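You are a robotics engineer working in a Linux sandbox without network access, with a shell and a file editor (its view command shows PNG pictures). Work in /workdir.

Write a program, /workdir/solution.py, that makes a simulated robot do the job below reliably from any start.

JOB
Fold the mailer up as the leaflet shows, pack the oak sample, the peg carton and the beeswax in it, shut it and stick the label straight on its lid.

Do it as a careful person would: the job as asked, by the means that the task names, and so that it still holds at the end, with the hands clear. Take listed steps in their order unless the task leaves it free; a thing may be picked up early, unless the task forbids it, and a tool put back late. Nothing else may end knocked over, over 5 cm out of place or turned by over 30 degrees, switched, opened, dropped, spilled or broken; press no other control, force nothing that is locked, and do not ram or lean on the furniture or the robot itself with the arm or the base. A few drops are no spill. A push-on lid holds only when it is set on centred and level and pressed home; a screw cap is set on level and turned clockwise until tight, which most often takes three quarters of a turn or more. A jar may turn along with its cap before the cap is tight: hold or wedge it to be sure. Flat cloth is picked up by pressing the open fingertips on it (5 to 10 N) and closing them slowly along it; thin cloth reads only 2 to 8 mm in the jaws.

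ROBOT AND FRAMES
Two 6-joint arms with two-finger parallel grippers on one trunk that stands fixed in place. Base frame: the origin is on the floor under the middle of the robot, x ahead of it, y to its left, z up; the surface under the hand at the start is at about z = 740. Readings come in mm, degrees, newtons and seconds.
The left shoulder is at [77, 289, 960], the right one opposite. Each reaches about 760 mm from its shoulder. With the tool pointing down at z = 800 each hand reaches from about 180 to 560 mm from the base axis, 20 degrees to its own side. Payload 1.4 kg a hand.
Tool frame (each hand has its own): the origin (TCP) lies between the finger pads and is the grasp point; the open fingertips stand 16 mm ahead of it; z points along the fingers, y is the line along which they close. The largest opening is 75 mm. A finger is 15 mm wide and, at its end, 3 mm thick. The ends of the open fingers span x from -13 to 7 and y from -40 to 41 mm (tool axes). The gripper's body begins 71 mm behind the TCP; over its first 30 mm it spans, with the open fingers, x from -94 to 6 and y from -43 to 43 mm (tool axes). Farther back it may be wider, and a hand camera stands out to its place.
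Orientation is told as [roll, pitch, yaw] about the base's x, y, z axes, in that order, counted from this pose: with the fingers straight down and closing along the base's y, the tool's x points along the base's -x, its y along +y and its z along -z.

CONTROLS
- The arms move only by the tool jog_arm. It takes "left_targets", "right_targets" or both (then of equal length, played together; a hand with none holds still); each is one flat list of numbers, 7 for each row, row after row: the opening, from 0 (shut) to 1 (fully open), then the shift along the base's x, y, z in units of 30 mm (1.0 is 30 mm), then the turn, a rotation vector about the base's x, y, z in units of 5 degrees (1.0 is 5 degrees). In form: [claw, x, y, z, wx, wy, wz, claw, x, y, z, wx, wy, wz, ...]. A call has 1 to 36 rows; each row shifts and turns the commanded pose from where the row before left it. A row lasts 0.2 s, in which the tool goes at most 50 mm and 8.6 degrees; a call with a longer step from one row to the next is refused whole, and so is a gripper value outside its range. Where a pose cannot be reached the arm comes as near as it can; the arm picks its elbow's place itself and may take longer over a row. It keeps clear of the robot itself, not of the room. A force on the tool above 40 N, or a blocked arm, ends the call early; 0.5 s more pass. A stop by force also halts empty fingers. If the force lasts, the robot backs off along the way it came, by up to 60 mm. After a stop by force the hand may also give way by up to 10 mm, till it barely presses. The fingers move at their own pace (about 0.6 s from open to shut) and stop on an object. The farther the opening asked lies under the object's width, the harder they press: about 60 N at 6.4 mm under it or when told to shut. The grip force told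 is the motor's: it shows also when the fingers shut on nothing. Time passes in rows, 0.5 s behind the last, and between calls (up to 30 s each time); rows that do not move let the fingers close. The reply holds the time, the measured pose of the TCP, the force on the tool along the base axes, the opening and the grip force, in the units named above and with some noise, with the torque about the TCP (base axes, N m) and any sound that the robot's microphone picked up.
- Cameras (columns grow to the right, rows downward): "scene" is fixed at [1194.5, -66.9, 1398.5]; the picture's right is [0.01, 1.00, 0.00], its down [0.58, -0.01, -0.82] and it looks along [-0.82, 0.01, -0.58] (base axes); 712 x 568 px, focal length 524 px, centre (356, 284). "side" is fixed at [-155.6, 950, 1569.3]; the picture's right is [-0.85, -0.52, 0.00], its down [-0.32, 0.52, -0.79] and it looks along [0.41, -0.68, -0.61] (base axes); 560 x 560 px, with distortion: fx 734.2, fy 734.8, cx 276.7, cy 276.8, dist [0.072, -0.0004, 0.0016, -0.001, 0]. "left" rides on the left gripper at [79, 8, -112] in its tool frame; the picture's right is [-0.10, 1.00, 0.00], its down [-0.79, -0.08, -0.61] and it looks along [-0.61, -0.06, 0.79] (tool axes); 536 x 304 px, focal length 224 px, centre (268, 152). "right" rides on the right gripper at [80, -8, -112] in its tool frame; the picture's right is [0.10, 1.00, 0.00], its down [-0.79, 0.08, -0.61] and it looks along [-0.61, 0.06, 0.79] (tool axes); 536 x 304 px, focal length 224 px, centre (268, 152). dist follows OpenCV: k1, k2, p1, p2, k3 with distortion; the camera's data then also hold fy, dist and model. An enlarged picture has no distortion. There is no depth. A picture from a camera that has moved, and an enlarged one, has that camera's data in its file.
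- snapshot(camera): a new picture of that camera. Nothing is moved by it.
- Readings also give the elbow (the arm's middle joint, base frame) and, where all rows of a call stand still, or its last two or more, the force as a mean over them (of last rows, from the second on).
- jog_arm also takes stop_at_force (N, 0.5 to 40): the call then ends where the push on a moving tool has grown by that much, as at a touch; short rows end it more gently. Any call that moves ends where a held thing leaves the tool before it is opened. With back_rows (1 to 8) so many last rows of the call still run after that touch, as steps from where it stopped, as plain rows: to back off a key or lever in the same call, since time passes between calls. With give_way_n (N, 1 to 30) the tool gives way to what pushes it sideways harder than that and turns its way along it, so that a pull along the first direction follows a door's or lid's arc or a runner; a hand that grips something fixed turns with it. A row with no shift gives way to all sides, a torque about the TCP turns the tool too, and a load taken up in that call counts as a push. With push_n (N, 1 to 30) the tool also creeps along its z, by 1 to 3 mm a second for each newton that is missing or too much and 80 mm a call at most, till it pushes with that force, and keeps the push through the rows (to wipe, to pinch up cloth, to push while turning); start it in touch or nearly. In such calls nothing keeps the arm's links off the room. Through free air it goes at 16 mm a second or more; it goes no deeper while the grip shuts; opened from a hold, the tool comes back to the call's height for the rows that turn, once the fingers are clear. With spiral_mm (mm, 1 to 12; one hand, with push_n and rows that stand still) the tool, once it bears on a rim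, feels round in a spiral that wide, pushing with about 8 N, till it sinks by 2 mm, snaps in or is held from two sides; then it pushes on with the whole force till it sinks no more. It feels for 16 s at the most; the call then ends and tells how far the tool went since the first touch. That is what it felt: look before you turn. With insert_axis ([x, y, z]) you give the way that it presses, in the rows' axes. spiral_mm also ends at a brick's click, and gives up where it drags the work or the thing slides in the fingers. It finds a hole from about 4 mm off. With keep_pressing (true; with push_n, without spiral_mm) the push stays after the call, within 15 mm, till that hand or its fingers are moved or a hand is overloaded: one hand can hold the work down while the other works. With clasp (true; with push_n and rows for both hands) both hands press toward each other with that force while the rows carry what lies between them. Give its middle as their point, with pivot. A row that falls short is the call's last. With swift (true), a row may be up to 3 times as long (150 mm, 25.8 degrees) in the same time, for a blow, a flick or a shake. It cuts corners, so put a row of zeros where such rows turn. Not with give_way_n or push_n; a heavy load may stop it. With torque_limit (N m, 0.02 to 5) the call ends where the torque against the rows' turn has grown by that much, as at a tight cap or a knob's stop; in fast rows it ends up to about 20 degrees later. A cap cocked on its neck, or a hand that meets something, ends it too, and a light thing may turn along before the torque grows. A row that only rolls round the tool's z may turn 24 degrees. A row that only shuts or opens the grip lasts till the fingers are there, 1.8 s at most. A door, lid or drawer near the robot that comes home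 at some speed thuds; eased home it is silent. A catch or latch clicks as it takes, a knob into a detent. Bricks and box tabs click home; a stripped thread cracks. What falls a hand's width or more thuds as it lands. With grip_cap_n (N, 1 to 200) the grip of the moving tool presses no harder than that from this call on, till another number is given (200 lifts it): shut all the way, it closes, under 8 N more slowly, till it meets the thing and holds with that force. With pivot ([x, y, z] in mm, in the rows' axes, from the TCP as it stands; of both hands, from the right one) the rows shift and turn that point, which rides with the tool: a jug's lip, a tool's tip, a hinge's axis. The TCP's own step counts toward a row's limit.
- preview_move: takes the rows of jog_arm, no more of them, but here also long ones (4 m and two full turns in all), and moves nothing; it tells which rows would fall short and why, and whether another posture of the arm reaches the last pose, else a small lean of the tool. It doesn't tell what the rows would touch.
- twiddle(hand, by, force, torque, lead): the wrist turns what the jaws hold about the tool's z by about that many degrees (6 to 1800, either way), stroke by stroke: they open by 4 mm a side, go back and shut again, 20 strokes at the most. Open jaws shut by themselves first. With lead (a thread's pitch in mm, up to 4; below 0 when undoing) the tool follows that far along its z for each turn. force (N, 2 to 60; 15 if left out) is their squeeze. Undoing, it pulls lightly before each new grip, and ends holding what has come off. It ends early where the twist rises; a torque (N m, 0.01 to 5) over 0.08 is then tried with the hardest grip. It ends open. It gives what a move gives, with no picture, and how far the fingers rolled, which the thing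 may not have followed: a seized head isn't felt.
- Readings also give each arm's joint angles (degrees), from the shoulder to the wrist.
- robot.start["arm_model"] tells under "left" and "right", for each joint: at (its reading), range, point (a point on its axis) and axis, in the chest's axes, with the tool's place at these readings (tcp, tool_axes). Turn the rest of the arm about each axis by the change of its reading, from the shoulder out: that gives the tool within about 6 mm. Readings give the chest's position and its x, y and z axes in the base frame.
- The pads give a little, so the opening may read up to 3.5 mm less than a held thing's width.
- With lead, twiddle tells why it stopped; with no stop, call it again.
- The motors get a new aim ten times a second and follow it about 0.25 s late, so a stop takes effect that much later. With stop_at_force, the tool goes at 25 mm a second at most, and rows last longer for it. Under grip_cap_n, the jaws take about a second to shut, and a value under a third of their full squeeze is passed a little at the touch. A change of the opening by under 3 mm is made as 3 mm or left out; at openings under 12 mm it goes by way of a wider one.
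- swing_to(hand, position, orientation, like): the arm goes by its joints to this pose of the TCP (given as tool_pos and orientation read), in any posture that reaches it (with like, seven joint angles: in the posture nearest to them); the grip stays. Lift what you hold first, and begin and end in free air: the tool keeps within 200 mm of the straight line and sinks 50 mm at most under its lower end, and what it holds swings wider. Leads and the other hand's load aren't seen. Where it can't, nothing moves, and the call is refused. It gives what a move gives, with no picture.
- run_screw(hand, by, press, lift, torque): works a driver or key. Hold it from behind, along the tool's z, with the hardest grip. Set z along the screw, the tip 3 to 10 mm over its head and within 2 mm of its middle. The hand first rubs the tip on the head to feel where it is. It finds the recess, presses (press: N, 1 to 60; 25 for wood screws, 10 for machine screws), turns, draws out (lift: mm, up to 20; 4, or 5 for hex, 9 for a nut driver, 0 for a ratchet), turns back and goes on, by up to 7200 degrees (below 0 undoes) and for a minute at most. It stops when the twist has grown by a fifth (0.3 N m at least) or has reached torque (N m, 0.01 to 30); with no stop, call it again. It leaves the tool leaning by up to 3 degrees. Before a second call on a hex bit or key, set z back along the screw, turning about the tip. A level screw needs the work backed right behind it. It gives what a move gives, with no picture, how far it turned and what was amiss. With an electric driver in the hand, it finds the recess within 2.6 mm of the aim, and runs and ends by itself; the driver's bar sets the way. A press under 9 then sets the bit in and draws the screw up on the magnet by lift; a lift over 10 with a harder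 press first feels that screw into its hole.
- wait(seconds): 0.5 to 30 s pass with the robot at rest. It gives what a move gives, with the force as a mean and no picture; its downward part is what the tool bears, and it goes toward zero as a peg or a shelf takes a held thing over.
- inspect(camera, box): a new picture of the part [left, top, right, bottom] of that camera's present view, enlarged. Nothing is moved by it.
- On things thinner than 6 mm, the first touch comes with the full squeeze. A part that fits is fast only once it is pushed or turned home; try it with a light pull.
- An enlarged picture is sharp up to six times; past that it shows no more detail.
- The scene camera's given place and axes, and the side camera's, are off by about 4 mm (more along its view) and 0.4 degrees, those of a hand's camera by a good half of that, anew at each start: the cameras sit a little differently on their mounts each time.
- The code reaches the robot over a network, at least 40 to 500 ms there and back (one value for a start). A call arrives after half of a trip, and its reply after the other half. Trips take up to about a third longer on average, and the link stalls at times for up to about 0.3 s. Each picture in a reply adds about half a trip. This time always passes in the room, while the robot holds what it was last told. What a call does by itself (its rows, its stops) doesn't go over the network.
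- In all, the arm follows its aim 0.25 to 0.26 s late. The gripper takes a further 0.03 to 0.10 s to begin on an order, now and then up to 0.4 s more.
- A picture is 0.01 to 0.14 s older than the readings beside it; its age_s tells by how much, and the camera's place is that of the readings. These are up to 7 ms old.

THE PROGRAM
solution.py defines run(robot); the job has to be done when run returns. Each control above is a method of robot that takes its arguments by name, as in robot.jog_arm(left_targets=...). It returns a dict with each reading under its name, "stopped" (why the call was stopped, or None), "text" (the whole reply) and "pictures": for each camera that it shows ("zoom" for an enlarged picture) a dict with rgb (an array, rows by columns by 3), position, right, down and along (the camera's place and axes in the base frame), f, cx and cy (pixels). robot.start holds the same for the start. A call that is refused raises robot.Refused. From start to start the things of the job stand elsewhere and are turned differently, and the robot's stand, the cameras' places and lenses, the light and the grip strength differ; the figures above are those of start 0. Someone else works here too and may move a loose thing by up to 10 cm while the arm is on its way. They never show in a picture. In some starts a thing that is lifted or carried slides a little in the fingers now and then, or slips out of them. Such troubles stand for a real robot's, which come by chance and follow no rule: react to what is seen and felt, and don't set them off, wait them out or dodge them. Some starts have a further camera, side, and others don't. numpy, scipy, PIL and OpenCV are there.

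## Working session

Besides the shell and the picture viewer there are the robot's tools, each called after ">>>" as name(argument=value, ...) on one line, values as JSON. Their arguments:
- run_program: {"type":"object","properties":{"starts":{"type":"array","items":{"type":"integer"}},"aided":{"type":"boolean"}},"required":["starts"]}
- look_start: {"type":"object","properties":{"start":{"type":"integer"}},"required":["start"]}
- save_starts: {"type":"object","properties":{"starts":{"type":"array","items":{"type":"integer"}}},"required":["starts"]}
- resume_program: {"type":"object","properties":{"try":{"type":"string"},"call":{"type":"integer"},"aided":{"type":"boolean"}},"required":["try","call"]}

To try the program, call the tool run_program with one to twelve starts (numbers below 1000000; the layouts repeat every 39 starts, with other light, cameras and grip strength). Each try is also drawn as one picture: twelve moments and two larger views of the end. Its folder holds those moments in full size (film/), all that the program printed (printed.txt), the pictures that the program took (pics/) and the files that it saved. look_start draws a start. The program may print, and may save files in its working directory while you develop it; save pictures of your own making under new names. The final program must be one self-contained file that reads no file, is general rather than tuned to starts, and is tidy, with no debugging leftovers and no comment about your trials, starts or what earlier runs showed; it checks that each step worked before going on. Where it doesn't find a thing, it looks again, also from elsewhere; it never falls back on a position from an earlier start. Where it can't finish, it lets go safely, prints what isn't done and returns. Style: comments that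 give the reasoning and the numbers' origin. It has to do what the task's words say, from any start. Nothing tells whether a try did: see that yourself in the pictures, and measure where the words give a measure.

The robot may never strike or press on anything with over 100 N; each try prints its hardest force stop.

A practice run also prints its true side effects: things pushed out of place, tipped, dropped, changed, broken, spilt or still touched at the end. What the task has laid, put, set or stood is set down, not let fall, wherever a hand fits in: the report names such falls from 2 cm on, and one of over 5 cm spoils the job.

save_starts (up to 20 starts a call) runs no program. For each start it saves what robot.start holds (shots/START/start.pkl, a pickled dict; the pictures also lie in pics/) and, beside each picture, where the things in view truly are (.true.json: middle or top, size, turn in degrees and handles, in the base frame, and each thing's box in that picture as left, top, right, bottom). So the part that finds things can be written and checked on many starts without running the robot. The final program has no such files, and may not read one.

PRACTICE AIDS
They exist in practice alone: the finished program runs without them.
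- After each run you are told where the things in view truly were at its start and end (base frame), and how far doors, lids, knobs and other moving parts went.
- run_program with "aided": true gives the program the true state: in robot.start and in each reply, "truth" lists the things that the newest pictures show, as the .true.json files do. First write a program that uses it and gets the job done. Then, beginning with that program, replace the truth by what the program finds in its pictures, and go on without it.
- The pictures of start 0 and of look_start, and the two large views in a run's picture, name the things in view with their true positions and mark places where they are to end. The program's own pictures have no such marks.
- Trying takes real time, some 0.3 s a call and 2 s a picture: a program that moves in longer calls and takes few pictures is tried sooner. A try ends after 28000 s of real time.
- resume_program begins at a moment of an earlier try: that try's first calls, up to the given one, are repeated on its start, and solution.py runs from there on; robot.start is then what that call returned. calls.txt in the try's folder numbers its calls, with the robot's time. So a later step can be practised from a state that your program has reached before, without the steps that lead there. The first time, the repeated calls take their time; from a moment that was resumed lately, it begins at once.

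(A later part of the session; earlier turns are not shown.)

```bash
cd /workdir; cat src/k_shut.py src/l_label.py
```

```text
# ---------------------------------------------------------------- shutting

WING_CREASE, LID_CREASE, TUCK_CREASE = 81.7, 128.0, 243.0
# Fingertips on a side wall have to stand this far from the middle to let the lid's wing come down inside of them.
PAST_WING = 93
BESIDE = aim((215, 0, 200), 0, (40, -14), OPEN)


def in_plane(frame, point, slant, width, at=(0, 0, 10)):
    """The jaws round a panel, coming from its right side and by `slant` degrees from its far end."""
    return aim(NOTHING, 0, (90 - slant, 0), width, at=at).moved(frame @ shift(*point) @ spin(X, -90))


class Shutter(Folder):
    def steady(self, hand, at=87):
        """Presses the box on the table by the front end of a side wall, leaning out of the lid's way. At 87 mm from
        the middle the fingertips' lowest corner stands on the wall's top."""
        if self.holds(hand) and self.lag(hand)[2] > -15:
            return
        for holder in filter(self.holds, HANDS):
            self.let_go(holder)
        self.park(*HANDS)
        self.survey()
        for _ in range(3):
            self.hold_side(hand, aim((at, -18, 73), -127, (23, -25)), (-5, 0, -20))
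            # From 96 mm on, they slip off its outer edge.
            if at + self.offsets[hand] + self.lag(hand)[0] < 95.7:
                break
            self.offsets[hand] -= 2

    def look_at_lid(self, hand, ranges):
        self.move(hand, BESIDE)
        self.survey(ranges, 3, (hand, "scene"))

    def raise_lid(self, hand, last=18):
        def pulling(angle, force):
            frame = self.panel(hand, "tuck", {"lid": angle})
            return aim(apply(frame, (10, 305, 0)), -105, (14, -39), 0, force * frame[:3, 2], (7, 0, -2))

        self.steady(OTHER[hand])
        rest = self.angle("lid")
        near = pulling(rest, 0).moved(shift(y=10, z=6))
        self.move(hand, near.moved(shift(120)), near)
        self.press(hand, *[pulling(a, 1.2) for a in steps(rest, last, 10)], speed=70, rest=1); self.show("raised", hand)
        self.press(hand, *[pulling(a, 0) for a in steps(last, -12)], pulling(-12, 0).moved(shift(120)), speed=120)
        self.world.expect("lid", 2, 5)
        self.look_at_lid(hand, {"lid": (-35, 30)})

    def fold_wing(self, hand):
        name = hand + " wing"

        def pinching(angle, lid, width=0):
            frame = self.panel(hand, "right wing", {"lid": lid, "right wing": angle})
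            return in_plane(frame, (WING_CREASE + 42, LID_CREASE + 68, CARD / 2), 42, width)

        self.steady(OTHER[hand])
        lid = self.angle("lid")
        around = pinching(self.angle(name), lid, 40)
        self.move(hand, around.drawn_back(60), around, within=2)
        self.press(hand, around.but(0), rest=5, grip_cap_n=200); self.show("pinched", hand)
        self.require(0.8 < self.arms[hand].width < 6, "the card is not in the jaws")
        low = min(lid, 0)
        self.press(hand, *[pinching(a, low) for a in steps(0, 105, 10)], speed=80, rest=1); self.show("twisted", hand)
        self.press(hand, *[pinching(a, low) for a in steps(105, 53, 10)], speed=120)
        self.press(hand, pinching(53, low, 36), rest=2)
        self.move(hand, pinching(53, low, 36).drawn_back(55), pinching(15, low, 36).drawn_back(75))
        self.world.expect(name, 53, 5)
        self.look_at_lid(hand, {"lid": (-35, 30), name: (0, 80)})

        def squeezing(angle, force):
            # The front fingertip goes round the crease at 42 mm; the rear finger backs the lid.
            front, rear = CARD / 2 + 42 * sin(angle) - CARD / 2 * cos(angle), np.interp(angle, (90, 130), (-6, 0))
            frame = self.panel(hand, "lid", {"lid": np.interp(angle, (60, 90), (lid, min(lid, 0)))})
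            jaws = in_plane(frame, (WING_CREASE + 42 * cos(angle) + 5, LID_CREASE + 68, CARD / 2 + (front + rear) / 2), 30,
                            front - rear + 3 * (angle < 175) - 4 * (angle >= 175), (0, 0, 16))
            return jaws.but(force=(-force * sin(angle), 0, -force / 2))

        lid, rest = self.angle("lid"), self.angle(name)
        near = squeezing(max(rest, 50), 0).moved(shift(12))
        self.move(hand, near.drawn_back(60), near, within=2)
        self.press(hand, *[squeezing(a, np.interp(a, (50, 110), (0.5, 3))) for a in steps(max(rest, 50), 120, 10)], speed=50); self.show("120", hand)
        self.press(hand, *[squeezing(a, 3) for a in steps(120, 170, 10)[1:]], speed=40); self.show("170", hand)
        self.press(hand, squeezing(180, 0).but(0), rest=4); self.show("flat", hand)
        self.press(hand, *[squeezing(a, 0) for a in steps(160, 75, 15)], speed=70); self.show("let", hand)
        self.move(hand, squeezing(75, 0).drawn_back(60))
        self.world.expect(name, 93, 5)
        self.look_at_lid(hand, {"lid": (-35, 30), name: (30, 110)})

    def crease_tuck(self, hand):
        def pinching(lid, tuck, width=0):
            frame = self.panel(hand, "tuck", {"lid": lid, "tuck": tuck})
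            return in_plane(frame, (38, TUCK_CREASE + 44, CARD / 2), 68, width)

        self.steady(OTHER[hand])
        # Up there the wrist must lean toward the robot by 15 degrees; the closing jaws bend the flap by what is lacking.
        lacking = max(15 - self.angle("lid") - self.angle("tuck"), 0)
        lid, first = self.angle("lid") - 0.38 * lacking, self.angle("tuck") + 1.38 * lacking
        around = pinching(lid, first, 44)
        self.move(hand, around.drawn_back(40).moved(shift(70)), around.drawn_back(40), around, within=2)
        self.press(hand, around.but(0), rest=5, grip_cap_n=200); self.show("pinched", hand)
        self.require(0.8 < self.arms[hand].width < 6, "the card is not in the jaws")
        # Without the other hand's hold the whole box would follow.
        for part in np.array_split(steps(first, 126, 8), 3):
            self.check_hold(OTHER[hand])
            self.press(hand, *[pinching(np.interp(a, (first, 126), (lid, -51)), a) for a in part], speed=70, rest=1); self.show("creased", hand, OTHER[hand])
        missed = np.linalg.norm(self.lag(hand))
        self.press(hand, *[pinching(np.interp(a, (68, 126), (-18, -51)), a) for a in steps(126, 68, 10)], speed=100); self.show("back", hand)
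        self.require(self.arms[hand].width > 0.8, "the flap has slipped from the jaws")
        loose = pinching(-18, 68, 36)
        self.press(hand, loose, rest=2)
        self.move(hand, loose.drawn_back(45), loose.drawn_back(45).moved(shift(90)))
        self.require(missed < 18, "the box has given way")
        self.world.expect("lid", -12, 5)
        self.world.expect("tuck", 64, 2)
        self.look_at_lid(hand, {"lid": (-40, 20)})

    def reopen(self, hand):
        """Pushes a lid that hangs half shut back up, with the fingers' sides on its flap's edge."""
        def pushing(lid):
            edge = apply(self.panel(hand, "tuck", {"lid": lid}), (20, 305, 0))
            return touch(edge - 22 * Z, Y, 0, (22, np.interp(lid, (-50, 50), (-35, -5))), 0, Y)

        self.steady(OTHER[hand], PAST_WING)
        path = [pushing(a) for a in steps(self.angle("lid"), -50, 10)]
        near = path[0].but(force=NOTHING).moved(shift(y=-16))
        self.move(hand, near.moved(shift(80, 0, 60)), near.moved(shift(z=50)), near, within=3)
        self.press(hand, *path, speed=70, rest=1); self.show("reopened", hand)
        free = pushing(5).but(force=NOTHING).moved(shift(y=-20))
        self.press(hand, *[pushing(a) for a in steps(-50, 5)], free, free.moved(shift(130)), speed=120)
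        self.world.expect("lid", 0, 8)
        self.look_at_lid(hand, {"lid": (-30, 30), "tuck": (15, 80)})

    def shut(self, hand):
        # A lid whose flap has missed the box springs back to about 50 degrees.
        if 25 < self.angle("lid") < 62:
            self.reopen(hand)
            self.crease_tuck(hand)
        self.let_go(OTHER[hand])
        self.steady(OTHER[hand], PAST_WING)
        lid, rest = self.angle("lid"), self.angle("tuck")

        def force(lid, tuck):
            """What the front fingertip must put on the flap to turn both creases (some 150 and 190 N mm)."""
            across = np.clip(3.5 * (tuck - rest), 0, 190) / 38
            along = (150 - across * (115 * cos(tuck) + 38)) / (115 * sin(tuck))
            return self.panel(hand, "tuck", {"lid": lid, "tuck": tuck})[:3, :3] @ (0, along, across)

        def pushing(lid, tuck, lean, width):
            frame = self.panel(hand, "tuck", {"lid": lid, "tuck": tuck})
            return against("tuck", frame, (20, TUCK_CREASE + 38), 0, (22, -lean), width, 1).but(force=force(lid, tuck))

        def astride(lid, tuck):
            """The fingertips on both sides of the ridge: their distance sets the flap's angle."""
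            frames = [self.panel(hand, name, {"lid": lid, "tuck": tuck}) for name in ("tuck", "lid")]
            front, rear = apply(frames[0], (25, TUCK_CREASE + 38, 1)), apply(frames[1], (25, TUCK_CREASE - 30, -2))
            span = rear - front
            return aim((front + rear) / 2, 0, (22, -np.degrees(np.arctan2(span[2], span[1]))), np.linalg.norm(span),
                       force(lid, tuck), (7, 0, 16.3))

        def pressing(lid, lean, force, width=OPEN):
            frame = self.panel(hand, "lid", {"lid": lid})
            return aim(apply(frame, (25, TUCK_CREASE - 30, 1)), 0, (22, -lean), width, force * frame[:3, 2], (7, -width / 2, 16.3))

        near = pushing(lid, rest - 14, 22, OPEN).but(force=NOTHING)
        self.move(hand, near.moved(shift(100, 0, 45)), near.moved(shift(z=35)), near, within=2)
        knots, lids = (min(rest + 5, 79), 80, 97), np.maximum(lid, (-90, 20, 42))
        path = [pushing(np.interp(a, knots, lids), a, *blend(a, knots, (22, 18, 12), (75, 75, 50))) for a in steps(knots[0], 97, 3)]
        lacking = self.insist(hand, self.placed(hand, path)); self.show("lid 42", hand)
        # The flap's end clears the front wall if it is folded by 108 degrees when the lid is at 57.
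        for path in ([astride(max(np.interp(a, (100, 118), (43, 47)), lid), a) for a in steps(100, 118, 4)],
                     [astride(a, 118) for a in steps(max(47, lid), 56, 4)], [astride(a, 117) for a in steps(56, 66, 4)]):
            lacking = self.insist(hand, self.placed(hand, path), lacking); self.show("folded", hand)
        self.press(hand, pressing(66, 45, 3, 40), pressing(67, 25, 3, 60), pressing(68, 6, 3), speed=60, rest=1); self.show("opened", hand)
        self.press(hand, *[pressing(a, 6, np.interp(a, (66, 90), (3, 7))) for a in steps(70, 91, 6)], speed=40, rest=1); self.show("down", hand)
        self.press(hand, pressing(91, 6, 14), speed=40, rest=1); self.show("home", hand)
        self.press(hand, pressing(90, 6, 0), pressing(90, 6, 0).moved(shift(z=30)), speed=60, rest=1); self.show("off", hand)
        self.world.expect("lid", 88, 2)
        self.world.expect("tuck", 90, 2)
        self.look_at_lid(hand, {"lid": (40, 92)})
        self.let_go(OTHER[hand])

    def lid_steps(self):
        lid = {"lid": (-45, 40)}
        return [self.bend("raise the lid", partial(self.raise_lid, "right"), "lid", -14, lid),
                *(self.bend(f"fold the {hand} wing", partial(self.fold_wing, hand), f"{hand} wing", 80, {**lid, f"{hand} wing": (0, 110)})
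                  for hand in ("right", "left")),
                Step("crease the tuck flap", partial(self.crease_tuck, "left"), None, {**lid, ("tuck",): np.array([[0], [15], [35], [50], [64]])}),
                self.bend("shut the lid", partial(self.shut, "left"), "lid", 85, {"lid": (-30, 92), "tuck": (30, 125)})]


# ---------------------------------------------------------------- the label

# Where the leaflet shows the label, in the mailer's frame.
LABEL_SPOT = shift(20.5, 0, 72)
# The label hangs 87 mm from the grip, and has to pass over the feeder and the box.
LABEL_WAY = 175
RIM_HOLDS = [aim((89, 27, 73), -59, (22, 8), force=(-3, 0, -16)), aim((89, 20, 73), -75, (28, 14), force=(-3, 0, -16)),
             aim((88, 0, 73), -90, (25, 8), force=(-3, 0, -16))]


def label_jaws(slant, side, tilt, free, width=0.0):
    """The jaws round the label's near end, in its frame. They come in `slant` degrees off its length, with either
    `side` up, and the label is bent up by `tilt` about a line `free` mm from the grip."""
    grip, fingers = np.array([-22 * sin(slant), -37, 0]), np.array([sin(slant), cos(slant), 0])
    level = pose(np.c_[np.cross(side * Z, fingers), side * Z, fingers], grip) @ shift(z=-12)
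    return Aim(spin(-X, tilt, grip + free * Y) @ level, width)


def under_edge(slant, side, tilt, raised, behind=0.0):
    """The lower pad on the label's edge while that is bent up by `raised` degrees, 29 mm from the feeder's rim.
    The upper fingertip stays 13 mm over the label."""
    width = np.interp(raised, (0, tilt), (min((17 * sin(tilt) + 13) / cos(tilt), OPEN), 16))
    edge = 29 * np.array([0, cos(tilt) - cos(raised), sin(raised) - sin(tilt)])
    return label_jaws(slant, side, tilt, 16, width).moved(shift(*edge + (width / 2 - behind) * np.array([0, sin(tilt), cos(tilt)])))


def laying(slant, side, tilt, turn, free, width=0.0, back=0.0):
    return label_jaws(slant, side, tilt, free, width).moved(LABEL_SPOT @ spin(Z, turn) @ shift(y=-back))


def leaving(*plan):
    return [laying(*plan, 14, 14, back) for back in (0, 36)]


def label_holds(turn):
    """The left hand on the label's far end, told as for the right one."""
    return [touch((-10, 36 * cos(turn), 72), -Z, camera, (22, 8 * cos(turn)), force=-13 * Z) for camera in (-130, -90, 0)]


class Labeller(Shutter):
    """The feeder stands on the right, so the right hand takes the label."""

    def plan_label(self):
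        """The grip's slant and side, the tilts at the feeder and on the lid, and the label's turn on the lid."""
        feeder, box = self.room.feeder()[:1], [(self.world.floor(), (-95, -61, 0), (95, 61, 60))]
        slants, sides, tilts = np.arange(-75, 76, 7.5), (1, -1), np.array([30, 40, 45, 50, 55, 60, 66])

        def costs(frame, boxes, poses):
            aims = [[one.moved(frame) for one in poses(slant, side, tilt)] for slant in slants for side in sides for tilt in tilts]
            margins = []
            for stage in [*zip(*aims), [raised_to(way[-1], TABLE + LABEL_WAY) for way in aims]]:
                tools, widths = np.array([one.tool for one in stage]), np.array([one.width for one in stage])
                margins += [self.hand_margins("right", tools, boxes, widths), (hand_points(tools, widths)[0][..., 2].min(1) - TABLE) / 12]
            return shortfall(np.min(margins, 0)).reshape(-1, len(tilts))

        take = 0.004 * np.abs(tilts - 57) + costs(self.room.label.frame(), feeder, lambda *grip: [
            under_edge(*grip, 0, 7), under_edge(*grip, 0, 7).drawn_back(35), label_jaws(*grip, 16), label_jaws(*grip, 90)])
        plans = []
        for turn in (0, 180):
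            lay = 0.006 * np.abs(tilts - 45) + costs(self.world.floor(), feeder + box, lambda *grip: [*leaving(*grip, turn), laying(*grip, turn, 87)])
            for k, (slant, side) in enumerate((slant, side) for slant in slants for side in sides):
                gap = self.best_hold(label_holds(turn), leaving(slant, side, tilts[lay[k].argmin()], turn))[1]
                plans.append((take[k].min() + lay[k].min() + shortfall(gap / 30) + 0.002 * abs(slant) + turn / 1000,
                              slant, side, tilts[take[k].argmin()], tilts[lay[k].argmin()], turn))
        self.say('label plan', min(plans))
        self.require(min(plans)[0] < 4, "the label cannot be reached")
        return min(plans)[1:]

    def look_at_label(self):
        """Looks down on the label's place with the right hand; tells whether the label is there."""
        label = self.room.label
        overs = [aim(solid(label.place, TABLE + 140), camera, solid(lean * heading(camera), 0), OPEN)
                 for lean in (0, -12, 12) for camera in range(0, 360, 15)]
        margins = self.hand_margins("right", np.array([over.tool for over in overs]), self.room.feeder())
        self.travel("right", overs[np.argmax(np.minimum(margins, 2))], 120)
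        return self.spot(label, self.toned([self.steady_view("right")]), 130)

    def squeeze(self):
        """Shuts the right hand as hard as it can, and returns the motor's force."""
        return self.push(rest=5, grip_cap_n=200, right=[self.arms["right"].aim.but(0)])["right_grip_force"]

    def take_label(self):
        """Bends the label's free end up with the lower pad, pinches it and peels the label off."""
        self.park(*HANDS)
        self.survey()
        self.stand_by("left")
        empty = self.squeeze()
        if not self.look_at_label():
            self.search_for(self.room.label)
            self.require(self.look_at_label(), "the label does not show on the feeder")
        slant, side, tilt, *on_lid = self.plan_label()
        frame, self.label_plan = self.room.label.frame(), (slant, side, *on_lid)
        around = under_edge(slant, side, tilt, 0, 7).moved(frame)
        self.travel("right", around.drawn_back(35), 130, within=2)
        self.go(right=[around], within=1.5, speed=60)
        self.push(30, 1, right=[under_edge(slant, side, tilt, raised).moved(frame) for raised in steps(0, tilt, 12)])
        self.push(50, 4, grip_cap_n=200, right=[label_jaws(slant, side, tilt, 16).moved(frame)]); self.show("label pinched", "right")
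        peeled = label_jaws(slant, side, tilt, 90).moved(frame)
        self.push(50, 1, right=[peeled, raised_to(peeled, TABLE + LABEL_WAY)]); self.show("label peeled", "right"); self.say('empty', empty)
        # The label reads only 0 to 0.4 mm, but the motor presses a third harder on it than on nothing.
        self.require(self.squeeze() > 1.18 * empty or self.arms["right"].width > 0.15, "the label is not in the jaws")

    def best_hold(self, holds, clear_of):
        """The left hand's hold on the shut box that keeps farthest from the right hand's aims, and that gap."""
        def gap(hold):
            both = self.placed("left", [hold] * len(clear_of)), self.placed("right", clear_of)
            return arms_apart(*[(np.array([one.tool for one in aims]), np.array([one.width for one in aims])) for aims in both]).min()

        return max(((hold, gap(hold)) for hold in holds), key=lambda pair: pair[1])

    def hold_lid(self, holds, clear_of):
        pressing = self.best_hold(holds, clear_of)[0]
        on = pressing.but(force=NOTHING)
        self.travel("left", self.placed("left", [on.moved(shift(25, 0, 40))])[0], 105)
        self.move("left", on.moved(shift(z=7)), within=2)
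        self.press("left", on, pressing, rest=1); self.show("holds", "left")

    def lay_label(self):
        """Rolls the label on from its far end. The lower pad sticks to the glue, so it is drawn out from under the
        tail while the other hand presses the far end down."""
        plan = self.label_plan
        (over,) = self.placed("right", [laying(*plan, 87)])
        self.travel("right", raised_to(over, TABLE + LABEL_WAY), LABEL_WAY, speed=110)
        with suppress(Hindered):
            self.survey((), 3, ("left", *self.fixed))
        self.move("right", laying(*plan, 87).moved(shift(z=14)), within=1.5, speed=90); self.show("label over", "right")
        # Once the glue has touched, drawing the hand back would take the box along.
        for free in (80, 14):
            with suppress(Hindered):
                self.press("right", laying(*plan, free), speed=40, rest=1); self.show("label laid", "right")
        opened, drawn = leaving(*plan)
        self.hold_lid(label_holds(plan[-1]), [opened, drawn])
        self.press("right", opened, rest=3)
        self.press("right", drawn, speed=40, rest=1); self.show("label left", "right")
        self.let_go("left")

    def wipe_label(self):
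        """Strokes across the label with the shut fingertips, which are 15 mm wide, from its far end to its tail."""
        lanes = np.linspace(43, -43, 7) * cos(self.label_plan[-1])
        path = [touch(apply(LABEL_SPOT, (side * 32 * (-1) ** k, lane, 0)), -Z, -90, (20, 0), 0, (side * (-1) ** k, 0, -4))
                for k, lane in enumerate(lanes) for side in (-1, 1)]
        above = [end.but(force=NOTHING).moved(shift(z=8)) for end in (path[0], path[-1])]
        self.stand_by("left")
        self.travel("right", self.placed("right", above)[0], 105, within=2)
        self.hold_lid(RIM_HOLDS, path)
        self.press("right", *path, above[1], speed=70); self.show("wiped", "right")
        self.park("right")
        self.let_go("left")

    def check_label(self):
        label = self.room.label
        self.survey()
        spot = self.world.floor() @ LABEL_SPOT
        label.place, label.yaw, label.base = flat(spot[:3, 3]), bearing(flat(spot[:3, 0])), 70
        self.require(self.spot(label, self.toned([self.view(hand) for hand in HANDS]), 50), "the label is not on the lid")
        self.require(abs(label.yaw - bearing(flat(spot[:3, 0]))) < 6, "the label is crooked")
```

```bash
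cd /workdir; cat src/m_plan.py src/n_job.py src/y_dev.py src/z_exp.py
```

```text
# ---------------------------------------------------------------- choosing where to fold

class Rehearsal(Shutter):
    """Goes through the moves without the robot, with the mailer at the origin, and notes where hands and card get to."""

    def __init__(self, rig):
        self.world = World(rig.robot.start)
        self.arms = {hand: Arm(self.world, hand, rig.robot.start) for hand in HANDS}
        for hand, arm in self.arms.items():
            arm.aim = self.placed(hand, [PARKED])[0]
        self.moments, self.card, self.aside = [], [], set()
        self.clicks, self.curled, self.offsets = 0, {}, dict.fromkeys(HANDS, 0)

    def play(self, paths, *_, **options):
        self.aside -= set(paths)
        for k in range(max(map(len, paths.values()))):
            ends = {hand: paths[hand][min(k, len(paths[hand]) - 1)] if hand in paths else arm.aim for hand, arm in self.arms.items()}
            count = int(max(np.abs(between(self.arms[hand].aim.tool, ends[hand].tool) / (30, 30, 30, 15, 15, 15)).max() for hand in paths)) + 1
            self.moments += [{hand: arm.aim.toward(ends[hand], (i + 1) / count) for hand, arm in self.arms.items() if hand not in self.aside}
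                             for i in range(count)]
            for hand in paths:
                self.arms[hand].aim = ends[hand]
        self.card.append(card_points(self.world.frames()))
        self.clicks += 2

    def go(self, speed=None, within=None, **paths):
        self.play(paths)

    def insist(self, hand, path, *_, **options):
        self.play({hand: path})

    def route(self, hand, goal, height):
        return [raised_to(self.arms[hand].aim.but(force=NOTHING), TABLE + height), goal]

    def stand_by(self, *hands):
        self.park(*hands)
        self.aside |= set(hands)

    def lag(self, hand):
        return NOTHING

    def survey(self, *_, **options):
        return 1

    def require(self, holds, complaint):
        pass

    def show(self, *_):
        pass


class Script:
    """What a rehearsal needs, wherever the mailer lies."""

    def __init__(self, rehearsal):
        def distinct(hands, moments):
            moments = [moment for moment in moments if all(hand in moment for hand in hands)]
            tools = np.array([[moment[hand].tool for hand in hands] for moment in moments])
            keep = thinned((tools[..., :3, :] * (60, 60, 60, 1)).reshape(len(tools), -1), 15)
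            return [(tools[keep, k], np.array([moments[i][hand].width for i in keep])) for k, hand in enumerate(hands)]

        def underside(points):
            points = points[np.argsort(points[:, 2])]
            return points[thinned(points[:, :2], 10)]

        def swept(moments):
            return underside(np.vstack([hand_points(*distinct([hand], moments)[0])[0].reshape(-1, 3) for hand in HANDS]))

        self.poses = {hand: distinct([hand], rehearsal.moments)[0] for hand in HANDS}
        pairs = distinct(HANDS, rehearsal.moments)
        lie = shift(390) @ spin(Z, -90)
        nearest = np.argsort(arms_apart(*[(lie @ tools, widths) for tools, widths in pairs]))[:40]
        self.pairs = [(tools[nearest], widths[nearest]) for tools, widths in pairs]
        self.hands = swept(rehearsal.moments)
        # The robot checks the commanded pose, which lies some 1.5 mm farther for each newton.
        self.commanded = swept([{hand: one.moved(shift(*1.5 * one.force)).but(OPEN) for hand, one in moment.items()}
                                for moment in rehearsal.moments])
        self.card = underside(np.vstack(rehearsal.card))

    def margins(self, world, room, x, y, yaw):
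        lie = shift(x, y) @ spin(Z, yaw)
        hands, card = apply(lie, self.hands), apply(lie, self.card)
        tips = hands[hands[:, 2] < TABLE + 5]
        return np.r_[room.clearance(hands, room.feeder()).min() / 14, room.clearance(card, room.feeder()).min() / 12,
                     off_body(apply(lie, self.commanded)).min() / 16, -room.off_table(flat(tips)).max(initial=-99) / 12,
                     arms_apart(*[(lie @ tools, widths) for tools, widths in self.pairs]).min() / 25,
                     np.concatenate([arm_margins(world, room, hand, lie @ self.poses[hand][0]).min(1) for hand in HANDS])]


def rehearse(rig):
    rehearsal, scripts = Rehearsal(rig), {}
    for part, moves in (("ears", rehearsal.ear_steps()), ("box", rehearsal.box_steps()), ("lid", rehearsal.lid_steps())):
        rehearsal.moments, rehearsal.card = [], []
        for step in moves:
            step.action()
        scripts[part] = Script(rehearsal)
    return scripts


# ---------------------------------------------------------------- the job

def area(points):
    """The part of the table's grid that points cover."""
    covered = np.zeros(TABLE_GRID.shape, np.uint8)
    covered[cells(flat(points))] = 1
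    return cv2.morphologyEx(covered, cv2.MORPH_CLOSE, np.ones((8, 8))) > 0


class Packer(Labeller):
    def cost(self, parts, lie):
        return sum(shortfall(self.scripts[part].margins(self.world, self.room, *lie)).sum() for part in parts)

    def best_lie(self, *parts):
        """Where the mailer has to lie for these parts of the job, and how short of room the arms still are there."""
        def cost(lie):
            return self.cost(parts, lie) + 1e-6 * np.sum(((lie - (390, 5, -90)) * (3, 1, 4)) ** 2)

        tried = sorted((np.array([x, y, yaw]) for x in (340, 370, 400) for y in range(-150, 151, 50) for yaw in (-125, -110, -95, -80)), key=cost)
        found = min((minimize(cost, lie, method="Nelder-Mead", options=dict(
            initial_simplex=lie + np.r_[np.zeros((1, 3)), np.diag([15, 25, 6])], xatol=1, fatol=0.02, maxfev=60))
            for lie in tried[:3]), key=lambda result: result.fun)
        return found.x, found.fun

    def choose_lies(self):
        both, cost = self.best_lie("ears", "box")
        self.lies = {"ears": both, "box": both, "lid": self.best_lie("lid")[0]}
        if cost > 0.6:
            (ears, first), (box, second) = self.best_lie("ears"), self.best_lie("box")
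            if first + second < cost - 0.3:
                self.lies.update(ears=ears, box=box)
        self.say('lies', self.lies, cost)

    def busy_area(self):
        """Where the blank will be pushed along, and where card and hands will come down to the goods' height."""
        parts = [apply(lying(self.lie() + share * self.short_of(self.lies["ears"])), EDGE_POINT) for share in np.linspace(0.3, 1, 8)]
        for part, lie in self.lies.items():
            script = self.scripts[part]
            points = apply(shift(*lie[:2]) @ spin(Z, lie[2]), np.vstack([script.hands, script.card]))
            parts.append(points[points[:, 2] < TABLE + 32])
        # Beside the box, the hand needs room to take a good.
        return Plan(area(np.vstack(parts + [solid(grid(flat(self.lies["lid"]) + 45, 155, 175, 10), 0).reshape(-1, 3)])))

    def clear_table(self):
        busy = self.busy_area()

        def room_of(good):
            return busy.distance[good.beyond(TABLE_GRID, good.place, good.yaw) < 0].min()

        for good in sorted(self.room.goods, key=room_of):
            if room_of(good) < 22:
                self.carry(good, *self.depots(good, busy), 25)

    def settle(self, part):
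        """Brings the mailer to where this part of the job can be done, unless it lies well enough."""
        goal = self.lies[part]
        for tries in range(18):
            off, cost = np.linalg.norm(self.short_of(goal) * LIE_SCALE), self.cost([part], self.lie())
            if off < 8 + tries or off < 40 and cost < (1.25 + tries / 20) * self.cost([part], goal) + 0.2:
                return self.park(*HANDS)
            (self.drag if max(self.world.angles().values()) > 80 else self.push_blank)(goal)
        raise Hindered("the mailer could not be brought within reach")

    def packed(self, good):
        return np.all(np.abs(apply(inverse(self.world.floor()), solid(good.place, TABLE))[:2]) < (65, 38))

    def pile(self, good):
        """How high the box's floor and the other goods in it reach."""
        return CARD + sum(other.size[2] for other in self.room.goods if other is not good and self.packed(other))

    def find_again(self, good):
        """Looks for a good that has left the jaws, first in the box if that stands. In the box's shade the oak's hue
        is lost, but the first good is all that is not blue there."""
        if self.locked("left"):
            base = self.pile(good)
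            looks = good.looks if base > CARD else looks_unlike_card
            inside = Thing(good.name, good.size, good.corner, looks, 0.42, base)
            inside.place = flat(self.lie())
            self.travel("left", self.placed("left", [aim((25, 0, 105 + base), 0, (14, 0), OPEN)])[0], 105)
            if self.spot(inside, self.toned([self.view("left")]), 50) and self.packed(inside):
                good.place, good.yaw, good.base = inside.place, inside.yaw, base
                return
        good.base = 0
        self.search_for(good)

    def pack(self, good):
        """The fingers only fit in the middle of the box, so the goods are stacked there."""
        self.park(*HANDS)
        self.survey()
        floor = self.world.floor()
        self.carry(good, [floor @ shift(z=self.pile(good)) @ spin(Z, 180)], [0], 97, -210 * floor[:3, 0])
        self.find_again(good)

    def recover(self, ranges):
        """Sets down what is carried, lets go of all, draws the hands back and looks at everything afresh."""
        good = self.carrying
        self.withdraw()
        for cameras in (HANDS, HANDS + tuple(self.fixed)):
            with suppress(Hindered):
                self.survey(() if "lid" in ranges else ranges, 12, cameras)
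                break
        else:
            if self.angle("back") < 20:
                self.stand_by(*HANDS)
                self.find_blank([self.view(name) for name in HANDS + tuple(self.fixed)])
        if good:
            self.find_again(good)
        if "lid" in ranges:
            # The upright lid is out of the parked cameras' sight.
            with suppress(Hindered):
                self.go(**{hand: self.placed(hand, [BESIDE]) for hand in HANDS})
                self.survey(ranges, 3, HANDS + ("scene",))
            self.park(*HANDS)

    def withdraw(self):
        good, self.carrying = self.carrying, None
        for arm in self.arms.values():
            arm.restart()
        if good and self.arms["left"].width > good.size[1] - 6:
            held = self.arms["left"].aim
            with suppress(Hindered):
                self.push(50, 2, stop_at_force=12, left=[held.moved(shift(z=TABLE + 4 - apply(held.tool, held.at)[2]))])
            self.arms["left"].restart()
        for hand, arm in self.arms.items():
            loose = arm.aim.but(min(max(arm.width + 8, 30), OPEN))
            with suppress(Hindered):
                self.push(rest=3, grip_cap_n=200, **{hand: [loose]})
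                if loose.tool[2, 3] < TABLE + 90 or loose.tool[2, 2] > -0.8:
                    self.go(speed=90, **{hand: [loose.drawn_back(60)]})
        within_reach = np.abs(self.short_of((390, 0, -90)) / (80, 200, 40)).max() < 1
        for hand, arm in self.arms.items():
            with suppress(Hindered, self.robot.Refused):
                (self.park if within_reach else self.stand_by)(hand)
                if arm.adrift:
                    self.anchor(hand)

    def attempt(self, what, action, done=None, ranges=(), tries=4):
        """Tries a step till it has gone through and, where there is a test for that, is done."""
        for _ in range(tries):
            try:
                action()
                if done is None or done():
                    return
                self.say('NOT DONE', what)
            except (Hindered, self.robot.Refused) as trouble:
                self.say('TROUBLE', what, trouble)
            self.recover(ranges)
            if done and done():
                return
        raise Hindered(f"could not {what}")

    def fold(self, part, step):
        def action():
            # Dragging needs the front wall, which a half shut lid hides.
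            if not any(map(self.holds, HANDS)) and self.angle("lid") < 25:
                self.settle(part)
            step.action()

        self.attempt(step.what, action, step.done, step.ranges)

    def pack_surely(self, index):
        good = self.room.goods[index]
        self.attempt(f"pack the {good.name}", partial(self.pack, good), partial(self.packed, good))

    def prepare(self):
        self.explore()
        self.choose_lies()

    def stick_label(self):
        self.attempt("take the label", self.take_label)
        # Off the feeder the label has only one try; what of it has got on the lid is still pressed down.
        with suppress(Hindered):
            self.attempt("lay the label", self.lay_label, tries=1)
        self.attempt("press the label on", self.wipe_label)
        self.check_label()

    def agenda(self):
        """What is to be done, in order."""
        self.scripts = rehearse(self)
        return [("look round", self.prepare),
                ("make room", partial(self.attempt, "make room", self.clear_table)),
                *((step.what, partial(self.fold, "ears", step)) for step in self.ear_steps()),
                *((step.what, partial(self.fold, "box", step)) for step in self.box_steps()),
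                ("bring the box", partial(self.attempt, "bring the box", partial(self.settle, "lid"))),
                *((f"pack the {good.name}", partial(self.pack_surely, k)) for k, good in enumerate(the_goods())),
                *((step.what, partial(self.fold, "lid", step)) for step in self.lid_steps()),
                ("stick the label", self.stick_label)]


import resource, pickle, os, copy, time, traceback, glob, re
np.set_printoptions(precision=1, suppress=True, linewidth=200)
FAKE = os.environ.get('V'); NUMBER = int(FAKE or re.findall(r'start(\d+)', os.getcwd())[-1])
class Stub:
    def __init__(s, robot, start): s.robot, s.start = robot, start
    def __getattr__(s, k): return getattr(s.robot, k)
def freeze(o):
    if isinstance(o, (Room, Plan, Thing)): return ('#', type(o).__name__, freeze(o.__dict__))
    if callable(o): return ('#', 'fn', o.__name__)
    return {k: freeze(v) for k, v in o.items()} if isinstance(o, dict) else [freeze(v) for v in o] if isinstance(o, list) else o
def thaw(o):
    if isinstance(o, tuple) and o[:1] == ('#',):
        if o[1] == 'fn': return globals()[o[2]]
        r = object.__new__(globals()[o[1]]); r.__dict__.update(thaw(o[2])); return r
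    return {k: thaw(v) for k, v in o.items()} if isinstance(o, dict) else [thaw(v) for v in o] if isinstance(o, list) else o
TOP = globals().get('Packer', Folder)
class Dev(TOP):
    def __init__(s, robot):
        s.n = 0; s.tr = {}; s.fits = []; s.out = open('log.txt', 'a'); s.clock = 0; s.done = None; s.fresh = []; c = None; now = robot.start
        if now['clock'] > 1:
            f = min(glob.glob(f'/workdir/ckpt/{NUMBER}_*.pkl'), key=lambda f: (round(abs(float(f[:-4].split('_')[-1]) - now['clock']), 1), -os.path.getmtime(f)))
            c = pickle.load(open(f, 'rb')); robot = Stub(robot, c.get('start') or pickle.load(open(f'/workdir/ckpt/start{NUMBER}.pkl', 'rb'))); s.say('resumed', f, now['clock'])
        s.upd(robot.start); s.cams = {k: View(v) for k, v in robot.start['pictures'].items() if k not in HANDS}
        super().__init__(robot)
        if c:
            s.__dict__.update(thaw(c['dev'])); s.world.__dict__.update(c['world'])
            for h, a in s.arms.items():
                a.__dict__.update(c[h]); a.aim = Aim(**c[h + 'aim']); a.read(now)
        fit = s.world.fit
        def logged(views, *a, **o):
            w = s.world; g = fit(views, *a, **o)
            if s.done: s.say(f'   look {s.n} {g[0]}/{g[1]}', w.x[w.at['mailer']], ' '.join(f'{s.short(k)}={a:.0f}' for k, a in w.angles().items() if abs(a) > 1.5), '|', s.state())
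            return g
        s.world.fit = logged
    def reckon(s, views, ranges, slid):
        vs = []
        for v in views:
            v = copy.copy(v); v.rgb = v.rgb.clip(0, 255).astype(np.uint8); v.tones = None; vs.append(v.__dict__)
        w = s.world; rec = dict(n=s.n, views=vs, x0=w.x.copy(), P0=w.P.copy(), seen=dict(w.last_seen_at), ranges=ranges, slid=slid, mounts=w.mounts, truth={k: s.tr[k] for k in s.fresh}, old=dict(s.tr))
        try: super().reckon(views, ranges, slid)
        finally: s.dump(dict(rec, x=w.x.copy()))
    def checkpoint(s, name):
        s.done = name
        if FAKE: return
        s.call('wait', seconds=0.5)
        f = f'/workdir/ckpt/start{NUMBER}.pkl'
        if not os.path.exists(f): pickle.dump(s.robot.start, open(f, 'wb'))
        c = dict( dev=freeze({k: v for k, v in s.__dict__.items() if k in ('n', 'tr', 'done') + KEEP}), world={k: v for k, v in s.world.__dict__.items() if k not in ('chains', 'fit')})
        for h, a in s.arms.items(): c[h] = {k: v for k, v in a.__dict__.items() if k not in ('world', 'chain', 'aim')}; c[h + 'aim'] = a.aim.__dict__
        pickle.dump(c, open(f'/workdir/ckpt/{NUMBER}_{name.replace(" ", "-")}_{s.clock}.pkl', 'wb')); s.say(f'== {name} done at call {s.n} t={s.clock:.0f}')
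    def upd(s, r):
        for t in r.get('truth', []): s.tr[t['name']] = t
        if 'truth' in r: s.fresh = [t['name'] for t in r['truth']]
        s.clock = r.get('clock', s.clock)
        if 'left_grip_force' in r: s.last = r
    def call(s, tool, **a):
        r = super().call(tool, **a); s.n += 1; s.upd(r)
        if tool in ('jog_arm', 'swing_to', 'wait'):
            extra = [l for l in r['text'].split('\n') if not any(l.startswith(k) for k in ('clock', 'left_', 'right_', 'chest', 'left joints allow', 'right joints allow', 'stops so far'))]
            extra += [(k, v) for k, v in r.items() if k not in s.robot.start and k != 'truth' and not k.startswith(HANDS)]
            if extra: s.say('  ', s.n, extra)
        return r
    def say(s, *a): print(*a, file=s.out, flush=True)
    def short(s, k): return ''.join(w[0] for w in k.split()) if ' ' in k else k[:2]
    def now(s, k, default=0): return s.tr.get('mailer ' + k, {}).get('now', default)
    def zoom(s, name, P, half):
        v = s.cams[name]; p = v.project(P); h = half * v.f[0] / v.depth(P)
        return s.call('inspect', camera=name, box=[int(p[0] - h), int(p[1] - h), int(p[0] + h), int(p[1] + h)])
    def peek(s, half=200):
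        for n in s.cams: s.zoom(n, s.world.floor()[:3, 3] + (0, 0, 50), half)
    def state(s):
        m = s.tr.get('mailer')
        return ("M=%.0f,%.0f,%.0f,%.0f,%.0f " % (*m['centre'], m['yaw'], m['tilt']) if 'mailer' in s.fresh else '') + ' '.join(s.short(n[7:]) + f"={s.tr[n]['now']:.0f}" for n in s.fresh if abs(s.tr[n].get('now', 0)) >= 1.5)
    def show(s, tag, *hs):
        B = inverse(s.world.floor()); out = f"{s.n} t={s.clock:.0f} {tag}:"
        for h in hs:
            a = s.arms[h]; p = apply(B @ a.tool(), a.aim.at)
            out += f" {h[0]} {np.round(p).astype(int)} err{np.round(p - apply(B @ a.aim.tool, a.aim.at)).astype(int)} w{a.width:.1f} g{s.last[h + '_grip_force']:.0f} F{np.round(B[:3, :3] @ a.force).astype(int)}"
        s.say(out, s.state())
    def seen(s, th, score, place, yaw):
        t = s.tr.get(th.name); e = ''
        if t: e = 'err %.1f %.1f %.1f z=%.0f tilt=%.0f%s' % ((place - flat(t['centre'])).real, (place - flat(t['centre'])).imag, 0 if th.corner else (yaw - t['yaw'] + 90) % 180 - 90, t['centre'][2], t['tilt'], '' if th.name in s.fresh else ' old')
        s.say(f'   seen {s.n} {th.name} {score:.2f} {place:.0f} {yaw:.0f}', e)
    def dump(s, fit):
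        with open('fits.pkl', 'ab') as f: pickle.dump(fit, f)
    def save(s):
        pickle.dump(dict(start={k: v for k, v in s.robot.start.items() if k != 'pictures'}), open('log.pkl', 'wb'))
KEEP = ('room', 'lies', 'clicks', 'curled')
def run(robot):
    t0 = time.time(); d = Dev(robot); todo = stages(d); names = [n for n, _ in todo]
    try:
        for name, step in todo[names.index(d.done) + 1 if d.done else 0:]:
            step(); d.checkpoint(name)
    except Exception as e: d.say('FAILED', name, traceback.format_exc() if not isinstance(e, Hindered) else e)
    d.say('END', d.n, d.clock, 'cpu', round(time.process_time()), 'wall', round(time.time() - t0), 'MB', resource.getrusage(0).ru_maxrss // 1000)
    d.save()
def stages(d):
    return d.agenda()
```

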